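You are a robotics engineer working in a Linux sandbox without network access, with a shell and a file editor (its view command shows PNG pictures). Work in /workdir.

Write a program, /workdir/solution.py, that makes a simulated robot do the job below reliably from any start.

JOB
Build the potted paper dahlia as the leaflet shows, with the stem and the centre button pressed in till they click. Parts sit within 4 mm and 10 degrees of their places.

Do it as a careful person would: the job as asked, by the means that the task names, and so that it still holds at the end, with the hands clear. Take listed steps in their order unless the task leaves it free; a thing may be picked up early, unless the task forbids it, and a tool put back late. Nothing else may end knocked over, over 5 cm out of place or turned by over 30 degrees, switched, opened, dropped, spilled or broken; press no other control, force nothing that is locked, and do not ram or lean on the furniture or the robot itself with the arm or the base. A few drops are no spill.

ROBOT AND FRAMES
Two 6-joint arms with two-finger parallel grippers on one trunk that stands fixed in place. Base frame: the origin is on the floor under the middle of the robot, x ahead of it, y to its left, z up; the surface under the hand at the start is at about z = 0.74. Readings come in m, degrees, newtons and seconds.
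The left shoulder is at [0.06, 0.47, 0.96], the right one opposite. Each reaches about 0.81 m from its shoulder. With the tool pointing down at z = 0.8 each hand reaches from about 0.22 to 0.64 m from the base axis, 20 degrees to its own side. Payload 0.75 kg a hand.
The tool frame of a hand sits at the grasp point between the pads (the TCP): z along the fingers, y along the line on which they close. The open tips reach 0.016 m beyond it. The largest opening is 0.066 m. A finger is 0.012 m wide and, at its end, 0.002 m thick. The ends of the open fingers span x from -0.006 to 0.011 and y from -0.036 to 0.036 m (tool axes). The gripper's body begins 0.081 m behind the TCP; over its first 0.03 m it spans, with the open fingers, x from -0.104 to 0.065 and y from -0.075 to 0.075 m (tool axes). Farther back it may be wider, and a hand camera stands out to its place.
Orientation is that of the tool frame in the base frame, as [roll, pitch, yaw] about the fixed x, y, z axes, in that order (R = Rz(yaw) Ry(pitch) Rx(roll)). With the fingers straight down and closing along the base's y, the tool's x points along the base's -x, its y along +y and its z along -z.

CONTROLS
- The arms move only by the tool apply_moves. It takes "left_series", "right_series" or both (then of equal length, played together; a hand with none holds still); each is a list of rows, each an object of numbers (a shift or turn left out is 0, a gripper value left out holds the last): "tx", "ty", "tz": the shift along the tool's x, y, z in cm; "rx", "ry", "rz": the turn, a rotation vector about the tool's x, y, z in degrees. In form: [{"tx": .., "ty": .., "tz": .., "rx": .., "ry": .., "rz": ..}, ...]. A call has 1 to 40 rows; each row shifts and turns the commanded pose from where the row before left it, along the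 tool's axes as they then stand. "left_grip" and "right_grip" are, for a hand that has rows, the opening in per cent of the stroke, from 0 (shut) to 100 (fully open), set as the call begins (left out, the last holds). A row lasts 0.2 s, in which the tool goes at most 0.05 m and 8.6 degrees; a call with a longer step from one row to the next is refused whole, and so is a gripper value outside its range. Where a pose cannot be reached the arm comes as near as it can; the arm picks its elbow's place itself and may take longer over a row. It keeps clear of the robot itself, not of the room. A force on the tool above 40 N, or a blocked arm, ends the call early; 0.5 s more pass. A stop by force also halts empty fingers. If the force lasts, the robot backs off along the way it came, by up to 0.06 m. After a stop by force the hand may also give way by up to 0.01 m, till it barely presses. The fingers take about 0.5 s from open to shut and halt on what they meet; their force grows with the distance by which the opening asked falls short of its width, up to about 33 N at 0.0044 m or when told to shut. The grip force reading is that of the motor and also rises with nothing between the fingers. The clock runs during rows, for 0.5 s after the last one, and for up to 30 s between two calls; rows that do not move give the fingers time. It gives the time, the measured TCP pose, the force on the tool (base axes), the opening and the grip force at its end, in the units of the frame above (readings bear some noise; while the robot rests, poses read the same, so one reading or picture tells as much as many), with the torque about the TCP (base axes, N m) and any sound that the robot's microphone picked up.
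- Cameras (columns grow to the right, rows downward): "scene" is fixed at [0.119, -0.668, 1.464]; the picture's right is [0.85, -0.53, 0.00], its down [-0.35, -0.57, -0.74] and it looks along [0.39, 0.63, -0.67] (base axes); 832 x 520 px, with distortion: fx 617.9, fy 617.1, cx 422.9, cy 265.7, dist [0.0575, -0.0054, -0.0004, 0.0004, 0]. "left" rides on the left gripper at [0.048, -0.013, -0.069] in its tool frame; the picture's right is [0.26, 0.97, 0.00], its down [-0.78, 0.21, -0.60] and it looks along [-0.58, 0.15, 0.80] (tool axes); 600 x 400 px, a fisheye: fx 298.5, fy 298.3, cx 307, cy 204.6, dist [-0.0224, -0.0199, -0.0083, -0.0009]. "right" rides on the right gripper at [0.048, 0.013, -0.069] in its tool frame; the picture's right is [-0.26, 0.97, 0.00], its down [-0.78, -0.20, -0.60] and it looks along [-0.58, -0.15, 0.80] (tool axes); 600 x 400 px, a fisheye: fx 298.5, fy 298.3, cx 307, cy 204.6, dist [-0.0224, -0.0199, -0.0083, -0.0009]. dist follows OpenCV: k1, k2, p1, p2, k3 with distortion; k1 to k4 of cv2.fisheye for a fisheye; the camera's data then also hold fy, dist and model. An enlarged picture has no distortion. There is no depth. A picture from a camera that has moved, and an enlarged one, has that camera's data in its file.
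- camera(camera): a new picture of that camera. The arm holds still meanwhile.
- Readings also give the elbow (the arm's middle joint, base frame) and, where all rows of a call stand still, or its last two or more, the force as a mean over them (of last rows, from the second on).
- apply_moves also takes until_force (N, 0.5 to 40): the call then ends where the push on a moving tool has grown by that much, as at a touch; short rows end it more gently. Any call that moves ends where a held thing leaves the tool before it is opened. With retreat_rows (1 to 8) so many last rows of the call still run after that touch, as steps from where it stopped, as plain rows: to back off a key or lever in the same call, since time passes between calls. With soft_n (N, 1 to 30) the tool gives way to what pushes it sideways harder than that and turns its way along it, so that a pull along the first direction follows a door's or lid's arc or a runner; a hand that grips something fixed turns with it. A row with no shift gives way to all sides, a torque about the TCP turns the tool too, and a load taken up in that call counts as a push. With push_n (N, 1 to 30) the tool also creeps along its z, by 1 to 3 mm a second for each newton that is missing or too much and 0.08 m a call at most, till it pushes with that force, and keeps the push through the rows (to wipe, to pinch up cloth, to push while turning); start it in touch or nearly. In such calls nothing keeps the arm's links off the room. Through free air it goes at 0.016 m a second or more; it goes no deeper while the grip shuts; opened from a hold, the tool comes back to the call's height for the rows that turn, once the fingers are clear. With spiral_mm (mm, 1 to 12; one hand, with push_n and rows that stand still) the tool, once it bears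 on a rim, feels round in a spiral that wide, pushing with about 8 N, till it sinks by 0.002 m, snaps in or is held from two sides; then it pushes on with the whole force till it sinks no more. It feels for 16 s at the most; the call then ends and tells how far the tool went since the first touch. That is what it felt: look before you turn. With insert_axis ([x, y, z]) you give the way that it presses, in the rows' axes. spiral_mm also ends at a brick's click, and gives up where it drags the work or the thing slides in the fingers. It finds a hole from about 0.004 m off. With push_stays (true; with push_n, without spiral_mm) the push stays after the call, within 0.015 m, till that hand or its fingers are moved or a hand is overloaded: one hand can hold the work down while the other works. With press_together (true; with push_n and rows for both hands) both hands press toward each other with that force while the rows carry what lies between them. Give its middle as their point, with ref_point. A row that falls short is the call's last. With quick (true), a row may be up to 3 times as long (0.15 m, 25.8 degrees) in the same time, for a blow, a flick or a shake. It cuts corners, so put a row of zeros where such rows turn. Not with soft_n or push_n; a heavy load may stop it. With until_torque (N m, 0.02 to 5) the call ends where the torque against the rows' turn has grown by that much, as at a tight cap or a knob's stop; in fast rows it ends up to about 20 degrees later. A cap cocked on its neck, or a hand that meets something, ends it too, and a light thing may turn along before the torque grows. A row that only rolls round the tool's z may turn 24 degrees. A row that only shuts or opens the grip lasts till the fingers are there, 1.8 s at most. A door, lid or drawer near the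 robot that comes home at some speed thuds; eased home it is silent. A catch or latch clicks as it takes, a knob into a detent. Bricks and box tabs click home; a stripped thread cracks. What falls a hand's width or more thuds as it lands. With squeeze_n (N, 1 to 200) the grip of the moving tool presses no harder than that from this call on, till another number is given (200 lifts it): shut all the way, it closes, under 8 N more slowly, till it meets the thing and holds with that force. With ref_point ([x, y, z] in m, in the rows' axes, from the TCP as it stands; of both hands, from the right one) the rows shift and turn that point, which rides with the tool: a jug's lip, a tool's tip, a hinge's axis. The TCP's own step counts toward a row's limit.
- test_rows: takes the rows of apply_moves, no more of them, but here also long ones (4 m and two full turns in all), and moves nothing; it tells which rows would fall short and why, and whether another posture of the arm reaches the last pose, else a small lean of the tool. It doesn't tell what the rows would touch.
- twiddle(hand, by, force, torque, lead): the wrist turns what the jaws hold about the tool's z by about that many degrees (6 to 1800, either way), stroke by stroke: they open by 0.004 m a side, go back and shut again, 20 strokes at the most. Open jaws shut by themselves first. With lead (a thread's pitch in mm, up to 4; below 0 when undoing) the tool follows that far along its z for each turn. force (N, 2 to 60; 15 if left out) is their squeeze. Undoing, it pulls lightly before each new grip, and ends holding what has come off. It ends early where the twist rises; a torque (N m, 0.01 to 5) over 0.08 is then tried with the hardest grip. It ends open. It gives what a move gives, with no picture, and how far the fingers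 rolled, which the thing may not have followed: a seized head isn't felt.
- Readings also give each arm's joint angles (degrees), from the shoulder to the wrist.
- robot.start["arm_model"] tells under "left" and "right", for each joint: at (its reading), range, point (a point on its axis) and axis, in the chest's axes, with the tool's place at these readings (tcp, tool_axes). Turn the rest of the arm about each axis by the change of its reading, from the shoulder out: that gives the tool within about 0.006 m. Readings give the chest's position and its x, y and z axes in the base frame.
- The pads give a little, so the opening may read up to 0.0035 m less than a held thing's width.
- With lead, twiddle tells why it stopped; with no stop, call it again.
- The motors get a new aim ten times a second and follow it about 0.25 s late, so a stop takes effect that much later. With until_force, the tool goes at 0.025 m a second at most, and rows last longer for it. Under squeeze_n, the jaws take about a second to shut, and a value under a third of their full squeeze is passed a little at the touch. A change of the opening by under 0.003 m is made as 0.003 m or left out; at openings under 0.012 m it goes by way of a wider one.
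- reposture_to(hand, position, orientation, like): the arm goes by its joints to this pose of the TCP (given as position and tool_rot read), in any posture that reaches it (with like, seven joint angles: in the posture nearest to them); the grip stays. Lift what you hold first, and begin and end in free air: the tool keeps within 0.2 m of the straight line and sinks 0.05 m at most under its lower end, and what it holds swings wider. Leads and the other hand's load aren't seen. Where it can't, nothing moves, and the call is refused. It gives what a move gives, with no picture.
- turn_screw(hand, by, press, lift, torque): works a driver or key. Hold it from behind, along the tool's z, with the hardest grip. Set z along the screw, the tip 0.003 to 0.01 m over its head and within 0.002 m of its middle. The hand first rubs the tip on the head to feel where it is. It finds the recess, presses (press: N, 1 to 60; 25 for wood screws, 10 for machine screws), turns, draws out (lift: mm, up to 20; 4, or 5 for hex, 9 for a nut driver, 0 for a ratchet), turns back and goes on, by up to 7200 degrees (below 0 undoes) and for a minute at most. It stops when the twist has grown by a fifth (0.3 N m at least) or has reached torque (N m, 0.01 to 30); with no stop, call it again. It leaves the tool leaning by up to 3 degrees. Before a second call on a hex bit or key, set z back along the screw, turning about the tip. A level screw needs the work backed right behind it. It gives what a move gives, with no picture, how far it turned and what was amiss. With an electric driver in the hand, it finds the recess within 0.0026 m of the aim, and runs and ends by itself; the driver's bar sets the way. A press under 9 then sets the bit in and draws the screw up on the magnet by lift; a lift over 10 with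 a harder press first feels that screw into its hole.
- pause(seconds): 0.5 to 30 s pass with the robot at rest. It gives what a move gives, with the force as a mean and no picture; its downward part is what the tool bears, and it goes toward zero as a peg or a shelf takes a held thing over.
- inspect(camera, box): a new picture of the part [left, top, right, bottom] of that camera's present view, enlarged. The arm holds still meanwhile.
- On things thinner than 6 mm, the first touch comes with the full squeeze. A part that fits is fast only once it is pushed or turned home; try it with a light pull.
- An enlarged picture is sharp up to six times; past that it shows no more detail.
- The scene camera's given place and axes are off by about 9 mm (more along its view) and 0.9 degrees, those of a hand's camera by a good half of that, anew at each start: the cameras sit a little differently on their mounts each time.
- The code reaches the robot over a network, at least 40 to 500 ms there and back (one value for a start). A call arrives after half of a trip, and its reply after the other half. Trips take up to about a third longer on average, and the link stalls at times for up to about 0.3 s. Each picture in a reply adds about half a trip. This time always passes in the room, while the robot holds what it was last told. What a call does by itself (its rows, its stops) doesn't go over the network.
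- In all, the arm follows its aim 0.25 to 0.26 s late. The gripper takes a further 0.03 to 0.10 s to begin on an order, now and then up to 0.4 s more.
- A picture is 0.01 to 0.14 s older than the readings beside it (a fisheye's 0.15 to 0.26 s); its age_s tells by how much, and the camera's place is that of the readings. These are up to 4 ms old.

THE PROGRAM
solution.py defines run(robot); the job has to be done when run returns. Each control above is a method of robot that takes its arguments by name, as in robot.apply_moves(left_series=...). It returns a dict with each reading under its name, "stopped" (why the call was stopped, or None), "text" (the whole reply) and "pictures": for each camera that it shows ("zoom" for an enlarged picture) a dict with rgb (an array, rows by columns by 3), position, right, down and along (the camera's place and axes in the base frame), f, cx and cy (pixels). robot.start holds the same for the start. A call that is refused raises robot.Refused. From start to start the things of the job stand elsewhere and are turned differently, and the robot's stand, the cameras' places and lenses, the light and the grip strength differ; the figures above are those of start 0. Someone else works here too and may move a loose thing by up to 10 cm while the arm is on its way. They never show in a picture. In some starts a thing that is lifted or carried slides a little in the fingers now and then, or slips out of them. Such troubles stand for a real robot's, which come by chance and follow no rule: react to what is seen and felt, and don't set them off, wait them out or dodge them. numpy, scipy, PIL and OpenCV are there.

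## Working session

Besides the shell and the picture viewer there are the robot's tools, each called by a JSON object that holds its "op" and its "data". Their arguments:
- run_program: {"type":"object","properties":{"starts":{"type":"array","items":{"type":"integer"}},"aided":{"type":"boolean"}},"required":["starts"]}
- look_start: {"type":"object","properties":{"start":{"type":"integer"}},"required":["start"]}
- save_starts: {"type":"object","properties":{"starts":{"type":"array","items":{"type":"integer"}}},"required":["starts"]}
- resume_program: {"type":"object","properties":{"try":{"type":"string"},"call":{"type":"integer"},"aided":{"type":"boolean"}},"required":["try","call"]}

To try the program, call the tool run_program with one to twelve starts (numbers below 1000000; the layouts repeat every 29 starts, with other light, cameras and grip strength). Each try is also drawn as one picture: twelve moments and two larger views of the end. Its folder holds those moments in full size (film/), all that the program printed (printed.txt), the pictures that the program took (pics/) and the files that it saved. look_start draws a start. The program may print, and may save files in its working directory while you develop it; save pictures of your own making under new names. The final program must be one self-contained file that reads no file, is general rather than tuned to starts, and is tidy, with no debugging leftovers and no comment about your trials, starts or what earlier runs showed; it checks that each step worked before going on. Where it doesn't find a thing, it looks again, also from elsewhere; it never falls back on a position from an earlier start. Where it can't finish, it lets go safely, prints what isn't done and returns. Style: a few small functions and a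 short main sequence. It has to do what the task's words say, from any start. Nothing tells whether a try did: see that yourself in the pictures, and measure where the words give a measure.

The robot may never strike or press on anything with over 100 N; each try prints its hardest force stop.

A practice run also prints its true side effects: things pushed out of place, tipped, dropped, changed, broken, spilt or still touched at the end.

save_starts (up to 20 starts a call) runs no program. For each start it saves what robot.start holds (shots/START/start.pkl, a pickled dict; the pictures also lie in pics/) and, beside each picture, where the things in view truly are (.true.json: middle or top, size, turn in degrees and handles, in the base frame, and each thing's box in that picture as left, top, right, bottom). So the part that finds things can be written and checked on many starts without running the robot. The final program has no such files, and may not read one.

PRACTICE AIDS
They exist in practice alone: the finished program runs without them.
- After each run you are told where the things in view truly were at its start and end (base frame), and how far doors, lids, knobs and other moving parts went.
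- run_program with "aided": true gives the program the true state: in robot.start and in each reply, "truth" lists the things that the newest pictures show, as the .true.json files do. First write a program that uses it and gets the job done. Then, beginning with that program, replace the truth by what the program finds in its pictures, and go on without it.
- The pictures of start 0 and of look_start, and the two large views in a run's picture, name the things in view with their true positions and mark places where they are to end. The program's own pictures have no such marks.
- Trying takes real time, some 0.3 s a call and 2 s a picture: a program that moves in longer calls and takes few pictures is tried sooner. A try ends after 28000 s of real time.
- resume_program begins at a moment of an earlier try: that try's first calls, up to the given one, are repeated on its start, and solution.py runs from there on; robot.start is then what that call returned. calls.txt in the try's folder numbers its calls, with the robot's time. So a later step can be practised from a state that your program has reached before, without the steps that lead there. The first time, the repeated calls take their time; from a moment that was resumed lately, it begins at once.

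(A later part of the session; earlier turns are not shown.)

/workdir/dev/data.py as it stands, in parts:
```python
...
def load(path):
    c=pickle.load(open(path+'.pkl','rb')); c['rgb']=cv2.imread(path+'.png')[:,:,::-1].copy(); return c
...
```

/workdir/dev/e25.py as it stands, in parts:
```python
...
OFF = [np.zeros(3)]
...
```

```bash
cd /workdir && cat > dev/t48.py <<'E'
import sys,re,glob,pickle,numpy as np
np.set_printoptions(precision=1,suppress=True,linewidth=220)
num=lambda s:[float(x) for x in re.findall(r'-?\d+\.?\d*',s)]
rows=[]
for d in sys.argv[1:]:
    L=open(d+'/out.txt').read().split('\n'); S=[(float(l.split()[0]),num(l)[1:]) for l in open(d+'/steps.txt') if l.split()[1]=='l']
    t0=None; off=np.zeros(3)
    for l in L:
        m=re.match(r'(\d+) (\d+)_hole',l)
        if m:
            T=pickle.load(open(f'{d}/v/{m[2]}.truth','rb')); T=T['things'] if isinstance(T,dict) else T
            st=[x for x in T if x['name']=='flower stem']; tv=int(m[1])
            if st: foot=st[0]['centre'][2]*1000-110.5
        if re.match(r'\d+ hole ',l): t0=int(l.split()[0]); hv=[v for t,v in S if t<tv][-1]; footoff=hv[0]+hv[3]-foot
        elif re.match(r'\d+ OFF',l): off=np.array(num(l)[1:])
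        elif re.match(r'\d+ entry',l) and t0:
            t1=int(l.split()[0]); s=np.array([v for t,v in S if t0+0.5<t<=t1+0.5]); s=s[s[:,0].argmax()+1:]; z=s[:,0]+s[:,3]-footoff
            i=np.argmax(z<791.5)
            print(d[-2:],t1,'OK ' if 'True' in l else 'BAD','grip %.1f'%footoff,'offset@791',s[i,1:3]-off[:2],'next',s[i+1,1:3]-off[:2],'foot z',z[i:i+2],z[-4:],'F',s[-1,9]); t0=None
E
python dev/t48.py runs/037_* | sed 's/  */ /g' | sort -k3,3 -s
```

```text
41 168 BAD grip 89.4 offset@791 [-1.2 0. ] next [-1.4 0. ] foot z [789.7 787.8] [786.2 786.1 786. 786. ] F 10.5
41 375 BAD grip 88.6 offset@791 [1.7 2.5] next [2.3 1.8] foot z [790. 789.7] [786.1 786.1 786.1 786.1] F 8.1
41 425 BAD grip 89.1 offset@791 [-1.5 -0.8] next [-0.6 0.2] foot z [789.5 787.4] [785.2 785.2 785.1 785. ] F 11.2
41 476 BAD grip 85.8 offset@791 [-1.5 0.8] next [-1.1 1.1] foot z [788.1 785.2] [780.9 781.9 780.1 778.9] F 1.5
41 582 BAD grip 88.5 offset@791 [-1.9 1. ] next [-1.4 1. ] foot z [787.7 787.5] [782.7 783.1 781.3 779.3] F 2.1
41 629 BAD grip 87.6 offset@791 [-0.1 0.4] next [0.3 0.7] foot z [790.5 789. ] [786.3 786.1 786.1 785.7] F 12.9
41 683 BAD grip 86.8 offset@791 [0.3 1.1] next [0.9 1.1] foot z [791.3 787.4] [785.9 785.8 785.1 783.6] F 16.0
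41 736 BAD grip 82.7 offset@791 [-0.5 -0.1] next [-1.3 0.2] foot z [790.1 786.5] [785.8 785.6 785.7 783.1] F 16.1
43 271 BAD grip 90.2 offset@791 [-0.1 2.1] next [-0.5 2.5] foot z [790.9 788.5] [785.7 785.5 785.3 785.2] F 9.8
43 396 BAD grip 88.3 offset@791 [ 0.2 -1.1] next [-0.9 -2.4] foot z [791. 787.6] [787.2 787.1 787.3 787.1] F 9.1
43 520 BAD grip 90.0 offset@791 [-2.7 1. ] next [-2.7 0.7] foot z [788.3 788.3] [784.8 784.8 784.7 784.7] F 9.8
44 284 BAD grip 90.7 offset@791 [ 1.2 -0.3] next [ 2. -0.5] foot z [790.8 789.5] [785.8 785.8 785.8 785.7] F 12.5
44 475 BAD grip 89.2 offset@791 [-3.1 0.9] next [-2.6 1.1] foot z [790. 788.6] [786.7 786.5 786.3 786.5] F 11.0
46 232 BAD grip 88.2 offset@791 [-0.8 -1.6] next [-0.8 -1.5] foot z [791.4 789.1] [786.1 786.2 785.9 785.9] F 8.4
46 282 BAD grip 87.5 offset@791 [-0.7 0.6] next [-0.6 0.3] foot z [791.5 789. ] [786.2 786.2 786.1 785.9] F 12.4
46 333 BAD grip 87.3 offset@791 [-0.5 1.1] next [-0.9 0.7] foot z [787.2 786.5] [786. 785.8 785.9 785.7] F 15.8
46 439 BAD grip 87.5 offset@791 [-0.6 2.4] next [-0.3 2.6] foot z [791.1 790. ] [784.8 784.8 784.8 784.7] F 6.6
46 492 BAD grip 86.6 offset@791 [0.2 0.5] next [1.2 0.5] foot z [788.3 787.5] [785.6 785.4 785.4 785.3] F 12.4
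46 602 BAD grip 83.0 offset@791 [ 1.4 -0.7] next [ 1.3 -0.7] foot z [790. 788.7] [790. 788.7 788.7 788.7] F 5.5
46 656 BAD grip 86.4 offset@791 [-2.6 1.1] next [-1.5 0.7] foot z [790.8 790.9] [786.9 785.4 785.5 785.4] F 6.0
73 172 BAD grip 89.4 offset@791 [-1.7 0.3] next [-1.8 0.4] foot z [789. 786.6] [786.2 786.1 786. 786. ] F 12.4
77 204 BAD grip 88.5 offset@791 [-0.3 -0.4] next [-1.7 0.5] foot z [791.4 788.2] [786.2 786.4 786.3 786.1] F 9.0
77 260 BAD grip 85.8 offset@791 [-0.3 -0.3] next [-0.1 -1.9] foot z [789.2 789. ] [789. 789. 788.8 788.9] F 10.3
77 318 BAD grip 87.2 offset@791 [-1.6 0.7] next [-1.8 0.7] foot z [790.2 788.6] [787.1 787.1 786.7 786.2] F 11.5
77 436 BAD grip 85.8 offset@791 [1.8 0.8] next [2. 0.6] foot z [789.4 787.7] [787.7 787.7 787.6 787.8] F 5.0
77 498 BAD grip 86.8 offset@791 [0.6 0.5] next [0.5 1. ] foot z [791.2 789.5] [786.7 786.4 786.4 785.4] F 11.8
77 622 BAD grip 84.2 offset@791 [ 0.8 -3.3] next [ 0.3 -2.9] foot z [789.8 788.5] [789.8 788.5 788.9 787.8] F 6.5
77 748 BAD grip 84.5 offset@791 [-1.4 0.8] next [0.4 0.1] foot z [790. 788.4] [788.4 787.1 786.4 785.3] F 1.9
77 871 BAD grip 84.5 offset@791 [-2.9 0.4] next [-3.4 1.2] foot z [791.2 790.2] [786.9 786.5 786.7 786.6] F 5.2
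41 218 OK grip 88.3 offset@791 [-0.2 -0.6] next [-0.4 -0.4] foot z [790.8 789.5] [776.2 773. 771.7 771.1] F 1.8
41 270 OK grip 88.9 offset@791 [ 0.8 -0.6] next [ 0.6 -1.4] foot z [789.4 787.5] [776.4 774.9 772.6 772.2] F 1.2
41 326 OK grip 89.0 offset@791 [-2.1 2.6] next [-2. 2.5] foot z [789.4 788.4] [778. 775.9 773.9 772.6] F 1.3
41 528 OK grip 88.6 offset@791 [ 0.1 -0. ] next [ 0.3 -0.2] foot z [789.4 785.3] [766.8 764.3 763.2 762.6] F 1.4
41 787 OK grip 78.7 offset@791 [ 0.3 -1. ] next [-1.1 0. ] foot z [789.6 787.3] [772.1 768.7 768.8 765.8] F 0.5
43 212 OK grip 88.9 offset@791 [-1.6 1.4] next [-1. 0.4] foot z [791. 790.] [779.9 778.4 776.1 773.5] F 1.0
43 338 OK grip 89.2 offset@791 [0.3 0.6] next [1.6 0.5] foot z [791.3 789.2] [772.7 770.7 769.2 767.7] F 1.5
43 462 OK grip 89.1 offset@791 [-1.7 0.8] next [-0.1 0.3] foot z [788. 787.4] [774.8 773.5 771. 769.4] F 0.6
43 582 OK grip 88.1 offset@791 [1.3 0.5] next [1.3 1.2] foot z [790.6 789.3] [772.5 769.4 769.7 769. ] F 0.5
43 644 OK grip 90.3 offset@791 [ 0.1 -0.1] next [-0.3 0.2] foot z [791.3 788. ] [774.8 772.6 770.5 768.2] F 2.1
44 222 OK grip 90.4 offset@791 [-1.4 0. ] next [-1.9 -0. ] foot z [790.5 787.9] [776.4 775.5 773.8 773.1] F 2.3
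44 407 OK grip 88.9 offset@791 [-0.7 -0.3] next [-0.4 -0.9] foot z [791. 789.3] [775. 773.3 771.7 768. ] F 1.5
44 541 OK grip 88.7 offset@791 [-0. 0.7] next [-0. 0.5] foot z [789.4 788.9] [774.3 772. 771.2 769.6] F 1.7
44 616 OK grip 90.3 offset@791 [0.3 2.2] next [0.3 2.1] foot z [790.6 789.2] [774.6 773.4 772.4 771. ] F 2.0
44 691 OK grip 89.2 offset@791 [-1.8 0.5] next [-2. -0.6] foot z [790.1 789.4] [777.9 776.6 775.9 774. ] F 2.0
46 182 OK grip 88.0 offset@791 [-1.9 1.5] next [-0.9 1.4] foot z [789.4 789. ] [778.7 779.2 778.9 775.2] F 0.8
46 386 OK grip 86.0 offset@791 [0.4 0.3] next [-0.6 0.4] foot z [789.3 786.7] [769.9 768.7 766.7 765.2] F 2.1
46 550 OK grip 85.0 offset@791 [-0.5 0.1] next [0.6 0.1] foot z [788.2 787.2] [773.2 771.7 770.5 769.5] F 1.1
46 710 OK grip 85.0 offset@791 [-1.1 0.2] next [-0.1 -0.3] foot z [789.1 788.8] [776.3 774.7 772.5 772.5] F 1.6
46 762 OK grip 83.2 offset@791 [-0.6 0.6] next [-1. 1.4] foot z [788. 786.9] [783.8 782. 778.6 777.5] F 1.4
73 229 OK grip 87.6 offset@791 [-1.8 1.3] next [-2.1 1.5] foot z [791.2 788.6] [777.2 777.2 776.1 773.3] F 2.4
73 289 OK grip 88.6 offset@791 [-1.9 0.3] next [-1.9 0.7] foot z [790.6 787.2] [777.3 776. 774.7 774. ] F 1.1
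73 347 OK grip 89.6 offset@791 [-1. 0.7] next [-1.2 0.7] foot z [790. 789.3] [777.6 777.6 775. 772.7] F 1.2
73 407 OK grip 88.7 offset@791 [ 0.1 -1.7] next [-1.4 -0.7] foot z [791.3 788.4] [778.6 777.7 775. 774.4] F 1.8
73 465 OK grip 88.2 offset@791 [-1.1 0.7] next [-2. 0.3] foot z [789.7 788.7] [779.3 777.8 777.1 775.1] F 1.3
77 377 OK grip 86.8 offset@791 [-0.2 0.2] next [-0.6 -0.1] foot z [789.1 787.3] [775.2 772.2 769.8 768.3] F 1.5
77 560 OK grip 85.2 offset@791 [1.2 0.2] next [0.7 0.1] foot z [790.8 788.2] [776.4 775.3 772.5 770.2] F 1.0
77 685 OK grip 83.9 offset@791 [1. 0.6] next [0. 0.7] foot z [789.5 787.4] [781. 779. 777.1 776.2] F 2.2
77 809 OK grip 84.6 offset@791 [-0.2 0.5] next [ 0.4 -0.5] foot z [788.7 786.8] [781.5 778.1 775.5 774. ] F 1.6
77 934 OK grip 83.6 offset@791 [-0.1 0.4] next [ 0.3 -0.1] foot z [787.4 784.5] [778.9 777. 776.2 774.4] F 1.6
```

```bash
cd /workdir && ls src dev && wc -l src/*.py
```

```text
dev:
build.sh
cache_3317_1219.pkl
cache_3646_2037.pkl
cal010.pkl
camlib.py
colstat.py
common.py
data.py
dbg.py
e10.py
e11.py
e12.py
e13.py
e14.py
e15.py
e16.py
e17.py
e18.py
e19.py
e2.py
e20.py
e21.py
e22.py
e23.py
e24.py
e25.py
e3.py
e4.py
e5.py
e6.py
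e7.py
e8.py
e9.py
ed.py
end.py
fitmodel.py
gridview.py
kin.py
leafrect.py
lib.py
mksol.sh
obs.pkl
pnp.py
rec.sh
resume.py
save.py
show.sh
st.sh
t1.py
t10.py
t11.py
t12.py
t13.py
t14.py
t15.py
t16.py
t17.py
t18.py
t19.py
t2.py
t20.py
t21.py
t22.py
t23.py
t24.py
t25.py
t26.py
t27.py
t28.py
t29.py
t3.py
t30.py
t31.py
t32.py
t33.py
t34.py
t35.py
t36.py
t37.py
t38.pkl
t38.py
t39.py
t4.py
t40.py
t41.py
t42.py
t43.py
t44.py
t45.py
t46.py
t47.py
t48.py
t5.py
t6.py
t7.py
t8.py
t9.py
v1.py

src:
00_head.py
05_kit.py
10_geometry.py
20_view.py
30_find.py
35_fine.py
37_fallen.py
40_arm.py
50_calibrate.py
60_plan.py
70_bench.py
80_steps.py
90_main.py
   16 src/00_head.py
   34 src/05_kit.py
   99 src/10_geometry.py
   67 src/20_view.py
  148 src/30_find.py
  101 src/35_fine.py
   96 src/37_fallen.py
  195 src/40_arm.py
   60 src/50_calibrate.py
   96 src/60_plan.py
  262 src/70_bench.py
  427 src/80_steps.py
   52 src/90_main.py
 1653 total
```

```bash
cd /workdir && cat src/00_head.py src/05_kit.py src/40_arm.py
```

```text
"""Builds the potted paper dahlia.

Each hand works with its camera on top, so that it looks straight down past the fingertips.
The arms first calibrate themselves on the parts that lie on the table. Then the stem is planted,
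the rings are taken by their hubs and threaded on in the leaflet's order and turn, and the button
is pressed on. Lengths are in metres and angles in degrees.
"""
from collections import Counter, namedtuple
from contextlib import suppress
from itertools import product

import cv2
import numpy as np
from scipy.optimize import least_squares
from scipy.spatial.transform import Rotation

# ---------------------------------------------------------------- the kit

TABLE = 0.74
PLASTER, SOIL = TABLE + 0.047, TABLE + 0.05  # the top of the pot's filling, and where the first layer rests
STEM_RADIUS, STEM_FLAT, STEM_LENGTH, STEM_DEPTH = 0.00395, 0.00243, 0.221, 0.0315
STEM_TOP = PLASTER + STEM_LENGTH - STEM_DEPTH
BORE, BORE_MOUTH, POT_MOUTH = 0.0044, 0.005, 0.0059  # radii

# length, width: outline seen from above; rim: its height; hub: radius; pinch: height to grip at;
# tips: how many leaves or petals; turn: of a tip against the large leaves, as in the leaflet
Part = namedtuple("Part", "colour length width rim hub height pinch tips turn", defaults=(0, 0.0))
PARTS = {
    "pot": Part("white", 0.080, 0.080, 0.047, POT_MOUTH, 0.047, 0.0),
    "felt disc": Part("grey", 0.054, 0.054, 0.0055, 0.0268, 0.011, 0.002),
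    "sleeve": Part("green", 0.012, 0.013, 0.010, 0.007, 0.020, 0.007),
    "large leaves": Part("green", 0.152, 0.039, 0.007, 0.008, 0.012, 0.004, 2, 0.0),
    "small leaves": Part("green", 0.109, 0.029, 0.007, 0.008, 0.012, 0.004, 2, 90.0),
    "calyx": Part("green", 0.044, 0.046, 0.007, 0.009, 0.012, 0.004, 5, 0.0),
    "crimson ring": Part("pink", 0.121, 0.120, 0.009, 0.009, 0.010, 0.002, 12, 0.0),
    "dark pink ring": Part("pink", 0.106, 0.104, 0.011, 0.009, 0.010, 0.0025, 12, 15.0),
    "rose pink ring": Part("pink", 0.092, 0.088, 0.014, 0.009, 0.010, 0.003, 10, 0.0),
    "coral ring": Part("coral", 0.078, 0.076, 0.015, 0.009, 0.010, 0.003, 10, 18.0),
    "peach ring": Part("peach", 0.064, 0.062, 0.016, 0.009, 0.010, 0.0035, 8, 0.0),
    "cream ring": Part("cream", 0.050, 0.048, 0.016, 0.009, 0.010, 0.004, 8, 22.5),
    "stamen ring": Part("yellow", 0.022, 0.025, 0.007, 0.0109, 0.009, 0.0015),
    "button": Part("brown", 0.015, 0.016, 0.009, 0.009, 0.018, 0.006),
}
ORDER = ["felt disc", "sleeve", "large leaves", "sleeve", "small leaves", "sleeve", "calyx", "crimson ring", "dark pink ring",
         "rose pink ring", "coral ring", "peach ring", "cream ring", "stamen ring", "button"]
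# the hubs' tones relative to the table's
TONES = {"felt disc": (0.0, -0.11, -0.9), "crimson ring": (1.0, -0.72, -1.2), "dark pink ring": (0.7, -0.58, -0.63),
         "rose pink ring": (0.38, -0.38, -0.27), "coral ring": (0.25, -0.05, -0.1), "peach ring": (0.06, -0.04, 0.12),
         "cream ring": (-0.06, -0.1, 0.1), "stamen ring": (0.07, 1.17, 0.0), "button": (0.22, 0.08, -0.8),
         **{name: (-0.3, 0.28, -0.4) for name, part in PARTS.items() if part.colour == "green"}}


# ---------------------------------------------------------------- the arms

PINCH = np.array([-0.002, 0.0, 0.016])  # the fingertips' lowest corner, in tool axes
FULL_OPENING = 0.066
TRAVEL = 1.025  # the height for long moves
SAG = np.array([0.0, 0.95, 0.55, 0.0, 0.1, 0.0])  # how far the joints usually hang from their aims
FRICTION = np.array([0.15, 0.65, 0.45, 0.2, 0.25, 0.3])  # and how far they trail them on top of that
SOFTNESS = np.degrees(1 / np.array([100, 350, 305, 53, 90, 50]))  # degrees that they give for a newton metre


class Mishap(Exception):
    """A step did not work out."""


class Arm:
    """One arm with its calibration. Its poses are true poses of the tool's axes at the pinch point."""

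    reply = None  # the newest readings, which hold both arms

    def __init__(self, robot, hand):
        self.robot, self.hand = robot, hand
        self.offsets, self.base, self.mount = np.zeros(6), np.eye(4), np.eye(4)
        Arm.reply = robot.start
        self.aim, self.lag, self.drift = self.joints, SAG, np.zeros(3)
        self.focus = np.zeros(3)  # the point, in the hand's axes, that short moves steer
        self.origin = None  # the pose in which it took what it holds
        self.snaps = 0
        self.camera = np.linalg.inv(self.read_pose) @ View(robot.start["pictures"][hand]).pose

    def reading(self, name):
        return self.reply[f"{self.hand}_{name}"]

    @property
    def read_pose(self):
        return frame(self.reading("position"), Rotation.from_euler("xyz", self.reading("tool_rot"), degrees=True).as_matrix())

    @property
    def joints(self):
        return inverse(self.hand, self.read_pose)

    @property
    def pose(self):
        return self.pose_at(self.joints)

    def pose_at(self, joints):
        return self.base @ forward(self.hand, joints + self.offsets)[0] @ frame(PINCH)

    def camera_at(self, joints):
        return self.pose_at(joints) @ frame(-PINCH) @ self.mount @ self.camera

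    def joints_for(self, pose):
        return inverse(self.hand, np.linalg.inv(self.base) @ pose @ frame(-PINCH)) - self.offsets

    def solve(self, pose, slack):
        """Joint readings for a pose; None if it is out of reach or within the slack of a joint's end."""
        joints = self.joints_for(pose)
        return joints if np.all((joints > JOINT_LOW + slack) & (joints < JOINT_HIGH - slack)) else None

    def reach(self, pose):
        """Joint readings for a pose, or for one close by if it is just out of reach."""
        joints = np.clip(self.joints_for(pose), JOINT_LOW + 1.5, JOINT_HIGH - 0.5)
        if np.linalg.norm((self.pose_at(joints) - pose)[:3, 3]) > 0.03:
            raise Mishap(f"the {self.hand} arm does not reach there")
        return joints

    def above(self, pose, height):
        """The pose so much higher, with the hand leaning outward as far as it takes to keep the elbow bent."""
        for lean in np.arange(0, max(1, 53 - np.degrees(np.arccos(-pose[2, 2]))), 3):
            higher = frame(pose[:3, 3] + height * UP, turn(lean * unit(np.cross(pose[:3, 2], UP))) @ pose[:3, :3])
            if self.joints_for(higher)[2] > 21 + 50 * height:
                break
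        return higher

    def play(self, aims, **options):
        """Sends the arm through joint aims, a row for each."""
        poses = [forward(self.hand, joints)[0] for joints in [self.aim, *aims]]
        steps = [np.linalg.inv(a) @ b for a, b in zip(poses, poses[1:])]
        rows = [dict(zip(("tx", "ty", "tz", "rx", "ry", "rz"), np.r_[100 * s[:3, 3], turn_of(s[:3, :3])].tolist())) for s in steps]
        self.aim = aims[-1]
        for first in range(0, len(rows), 40):
            Arm.reply = self.robot.apply_moves(**{f"{self.hand}_series": rows[first:first + 40]}, **options)
            dbg_reply(self)
            self.snaps += "snap" in str(self.reply.get("heard"))
            if self.reply["stopped"]:
                self.reset(self.joints)
                raise Mishap(f"the {self.hand} arm was stopped")

    def path(self, joints, stride):
        """Aims on the way to a posture: straight in joint space, but with the shoulder keeping the hand from sinking."""
        for count in range(1, 200):
            aims = np.linspace(self.aim, joints, count + 1)
            places = np.array([forward(self.hand, q)[0][:3, 3] for q in aims])
            sinking = np.linspace(places[0, 2], places[-1, 2], count + 1) - places[:, 2]
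            aims[:, 1] -= np.degrees(np.maximum(sinking, 0) / apart(places, shoulder(self.hand)))
            poses = [forward(self.hand, q)[0] for q in aims]
            if all(np.linalg.norm((b - a)[:3, 3]) < stride and np.trace(a[:3, :3].T @ b[:3, :3]) > 2.98 for a, b in zip(poses, poses[1:])):
                return aims[1:]

    def reset(self, joints):
        """Goes to a posture by the robot's own means, after which the commanded pose is known again."""
        self.aim, self.lag, self.drift = joints - SAG, SAG, np.zeros(3)
        pose = forward(self.hand, self.aim)[0]
        angles = Rotation.from_matrix(pose[:3, :3]).as_euler("xyz", degrees=True)
        with suppress(self.robot.Refused):  # so close to the other arm, the next move has to make do without
            Arm.reply = self.robot.reposture_to(hand=self.hand, position=pose[:3, 3].tolist(), orientation=angles.tolist(),
                                                like=np.insert(self.aim, 2, 0.0).tolist())

    def swing(self, pose):
        """A long move through free air, slower with something in the hand."""
        joints = self.reach(pose)
        self.play([*self.path(joints - SAG, 0.045 if self.origin is None else 0.02), joints - SAG])
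        self.reset(joints)

    def step(self, pose, push=0.0, shake=False):
        """A short move, with a downward push in newtons, that allows for the drift seen so far and learns from its miss.
        A shake of the wrist at its end brings the arm closer to its aim."""
        joints = self.reach(frame(-self.drift) @ pose)
        levers = np.array([(self.pose_at(joints + nudge) - self.pose_at(joints))[2, 3] for nudge in 0.01 * np.eye(6)]) / np.radians(0.01)
        aims = self.path(joints - self.lag - push * levers * SOFTNESS, 0.02)
        self.play([*aims[:-1], *(aims[-1] + (0, 0, 0, 0, 0, roll) for roll in ((1.3, -1.3, 0) if shake else (0,)))])
        self.drift = self.drift + 0.3 * self.miss(pose)
        dbg_step(self, pose)

    def miss(self, pose):
        return apply(self.pose - pose, self.focus)

    def lead(self, start, end):
        """Has the aims run ahead of the joints by their friction, for moves in this direction."""
        self.lag = SAG - FRICTION * np.clip((self.reach(end) - self.reach(start)) / 0.3, -1, 1)

    def lower(self, pose, shake=False):
        """Comes straight down on a pose in ever shorter steps, unless it is held up; gives the miss."""
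        height = (self.pose - pose)[2, 3]
        self.lead(raised(pose, 0.02), pose)
        while height > 0:
            height -= height if height < 0.0025 else np.clip(0.33 * height, 0.0017, 0.06)
            self.step(self.above(pose, height), shake=shake and height < 0.05)
            if (self.pose - pose)[2, 3] > height + 0.014:
                break
        return self.miss(pose)

    def settle(self, pose):
        """Comes down on a pose and corrects until it misses it by little in plan view."""
        self.lower(pose, shake=True)
        for _ in range(4):
            if apart(self.miss(pose), (0, 0)) > 0.0007:
                self.step(pose, shake=True)

    def lift(self, pose, height):
        """Goes straight up from a pose, slowly at first."""
        self.lead(pose, raised(pose, 0.02))
        self.drift = self.drift * (0.35, 0.35, 0.0)  # most of it came from friction on the way down
        for rise in (0.004, 0.01, 0.02, 0.04, 0.08, 0.14, 0.2):
            if (self.pose - pose)[2, 3] < rise < 0.8 * height:
                self.step(self.above(pose, rise))
        self.step(self.above(pose, height))

    def press(self, floor):
        """Pushes straight down, harder and harder, until something snaps or the hand has sunk to that height."""
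        start, snaps = self.pose, self.snaps
        for push in np.arange(1.5, 29, 1.5):
            self.step(raised(start, (self.pose - start)[2, 3]), push)
            if self.snaps > snaps or self.pose[2, 3] < floor:
                break
        self.drift[2] = 0.0
        self.step(raised(start, (self.pose - start)[2, 3]))

    def grip(self, opening, **options):
        self.play([self.aim] * 2, **{f"{self.hand}_grip": min(100.0, 100 * opening / FULL_OPENING)}, **options)

    def release(self, opening):
        """Opens the fingers and goes straight up."""
        pose, self.origin, self.focus = self.pose, None, np.zeros(3)
        self.grip(opening)
        self.lift(pose, TRAVEL - pose[2, 3])

    def joints_in(self, picture):
        return inverse(self.hand, View(picture).pose @ np.linalg.inv(self.camera))

    def view_of(self, picture):
        joints = self.joints_in(picture)
        return View(picture, self.camera_at(joints), self.pose_at(joints))

    def look(self):
        return self.view_of(self.robot.camera(camera=self.hand)["pictures"][self.hand])

    def zoom(self, point, reach):
        """An enlarged picture of the surroundings of a point."""
        view = View(self.robot.start["pictures"][self.hand], self.camera_at(self.joints))
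        half = np.clip(reach / np.linalg.norm(point - view.eye) * view.focal[0], 50, 190)
        middle = np.clip(view.project(point), half, np.array(view.rgb.shape[1::-1]) - half)
        box = np.r_[middle - half, middle + half].round().astype(int).tolist()
        return self.view_of(self.robot.inspect(camera=self.hand, box=box)["pictures"]["zoom"])
```

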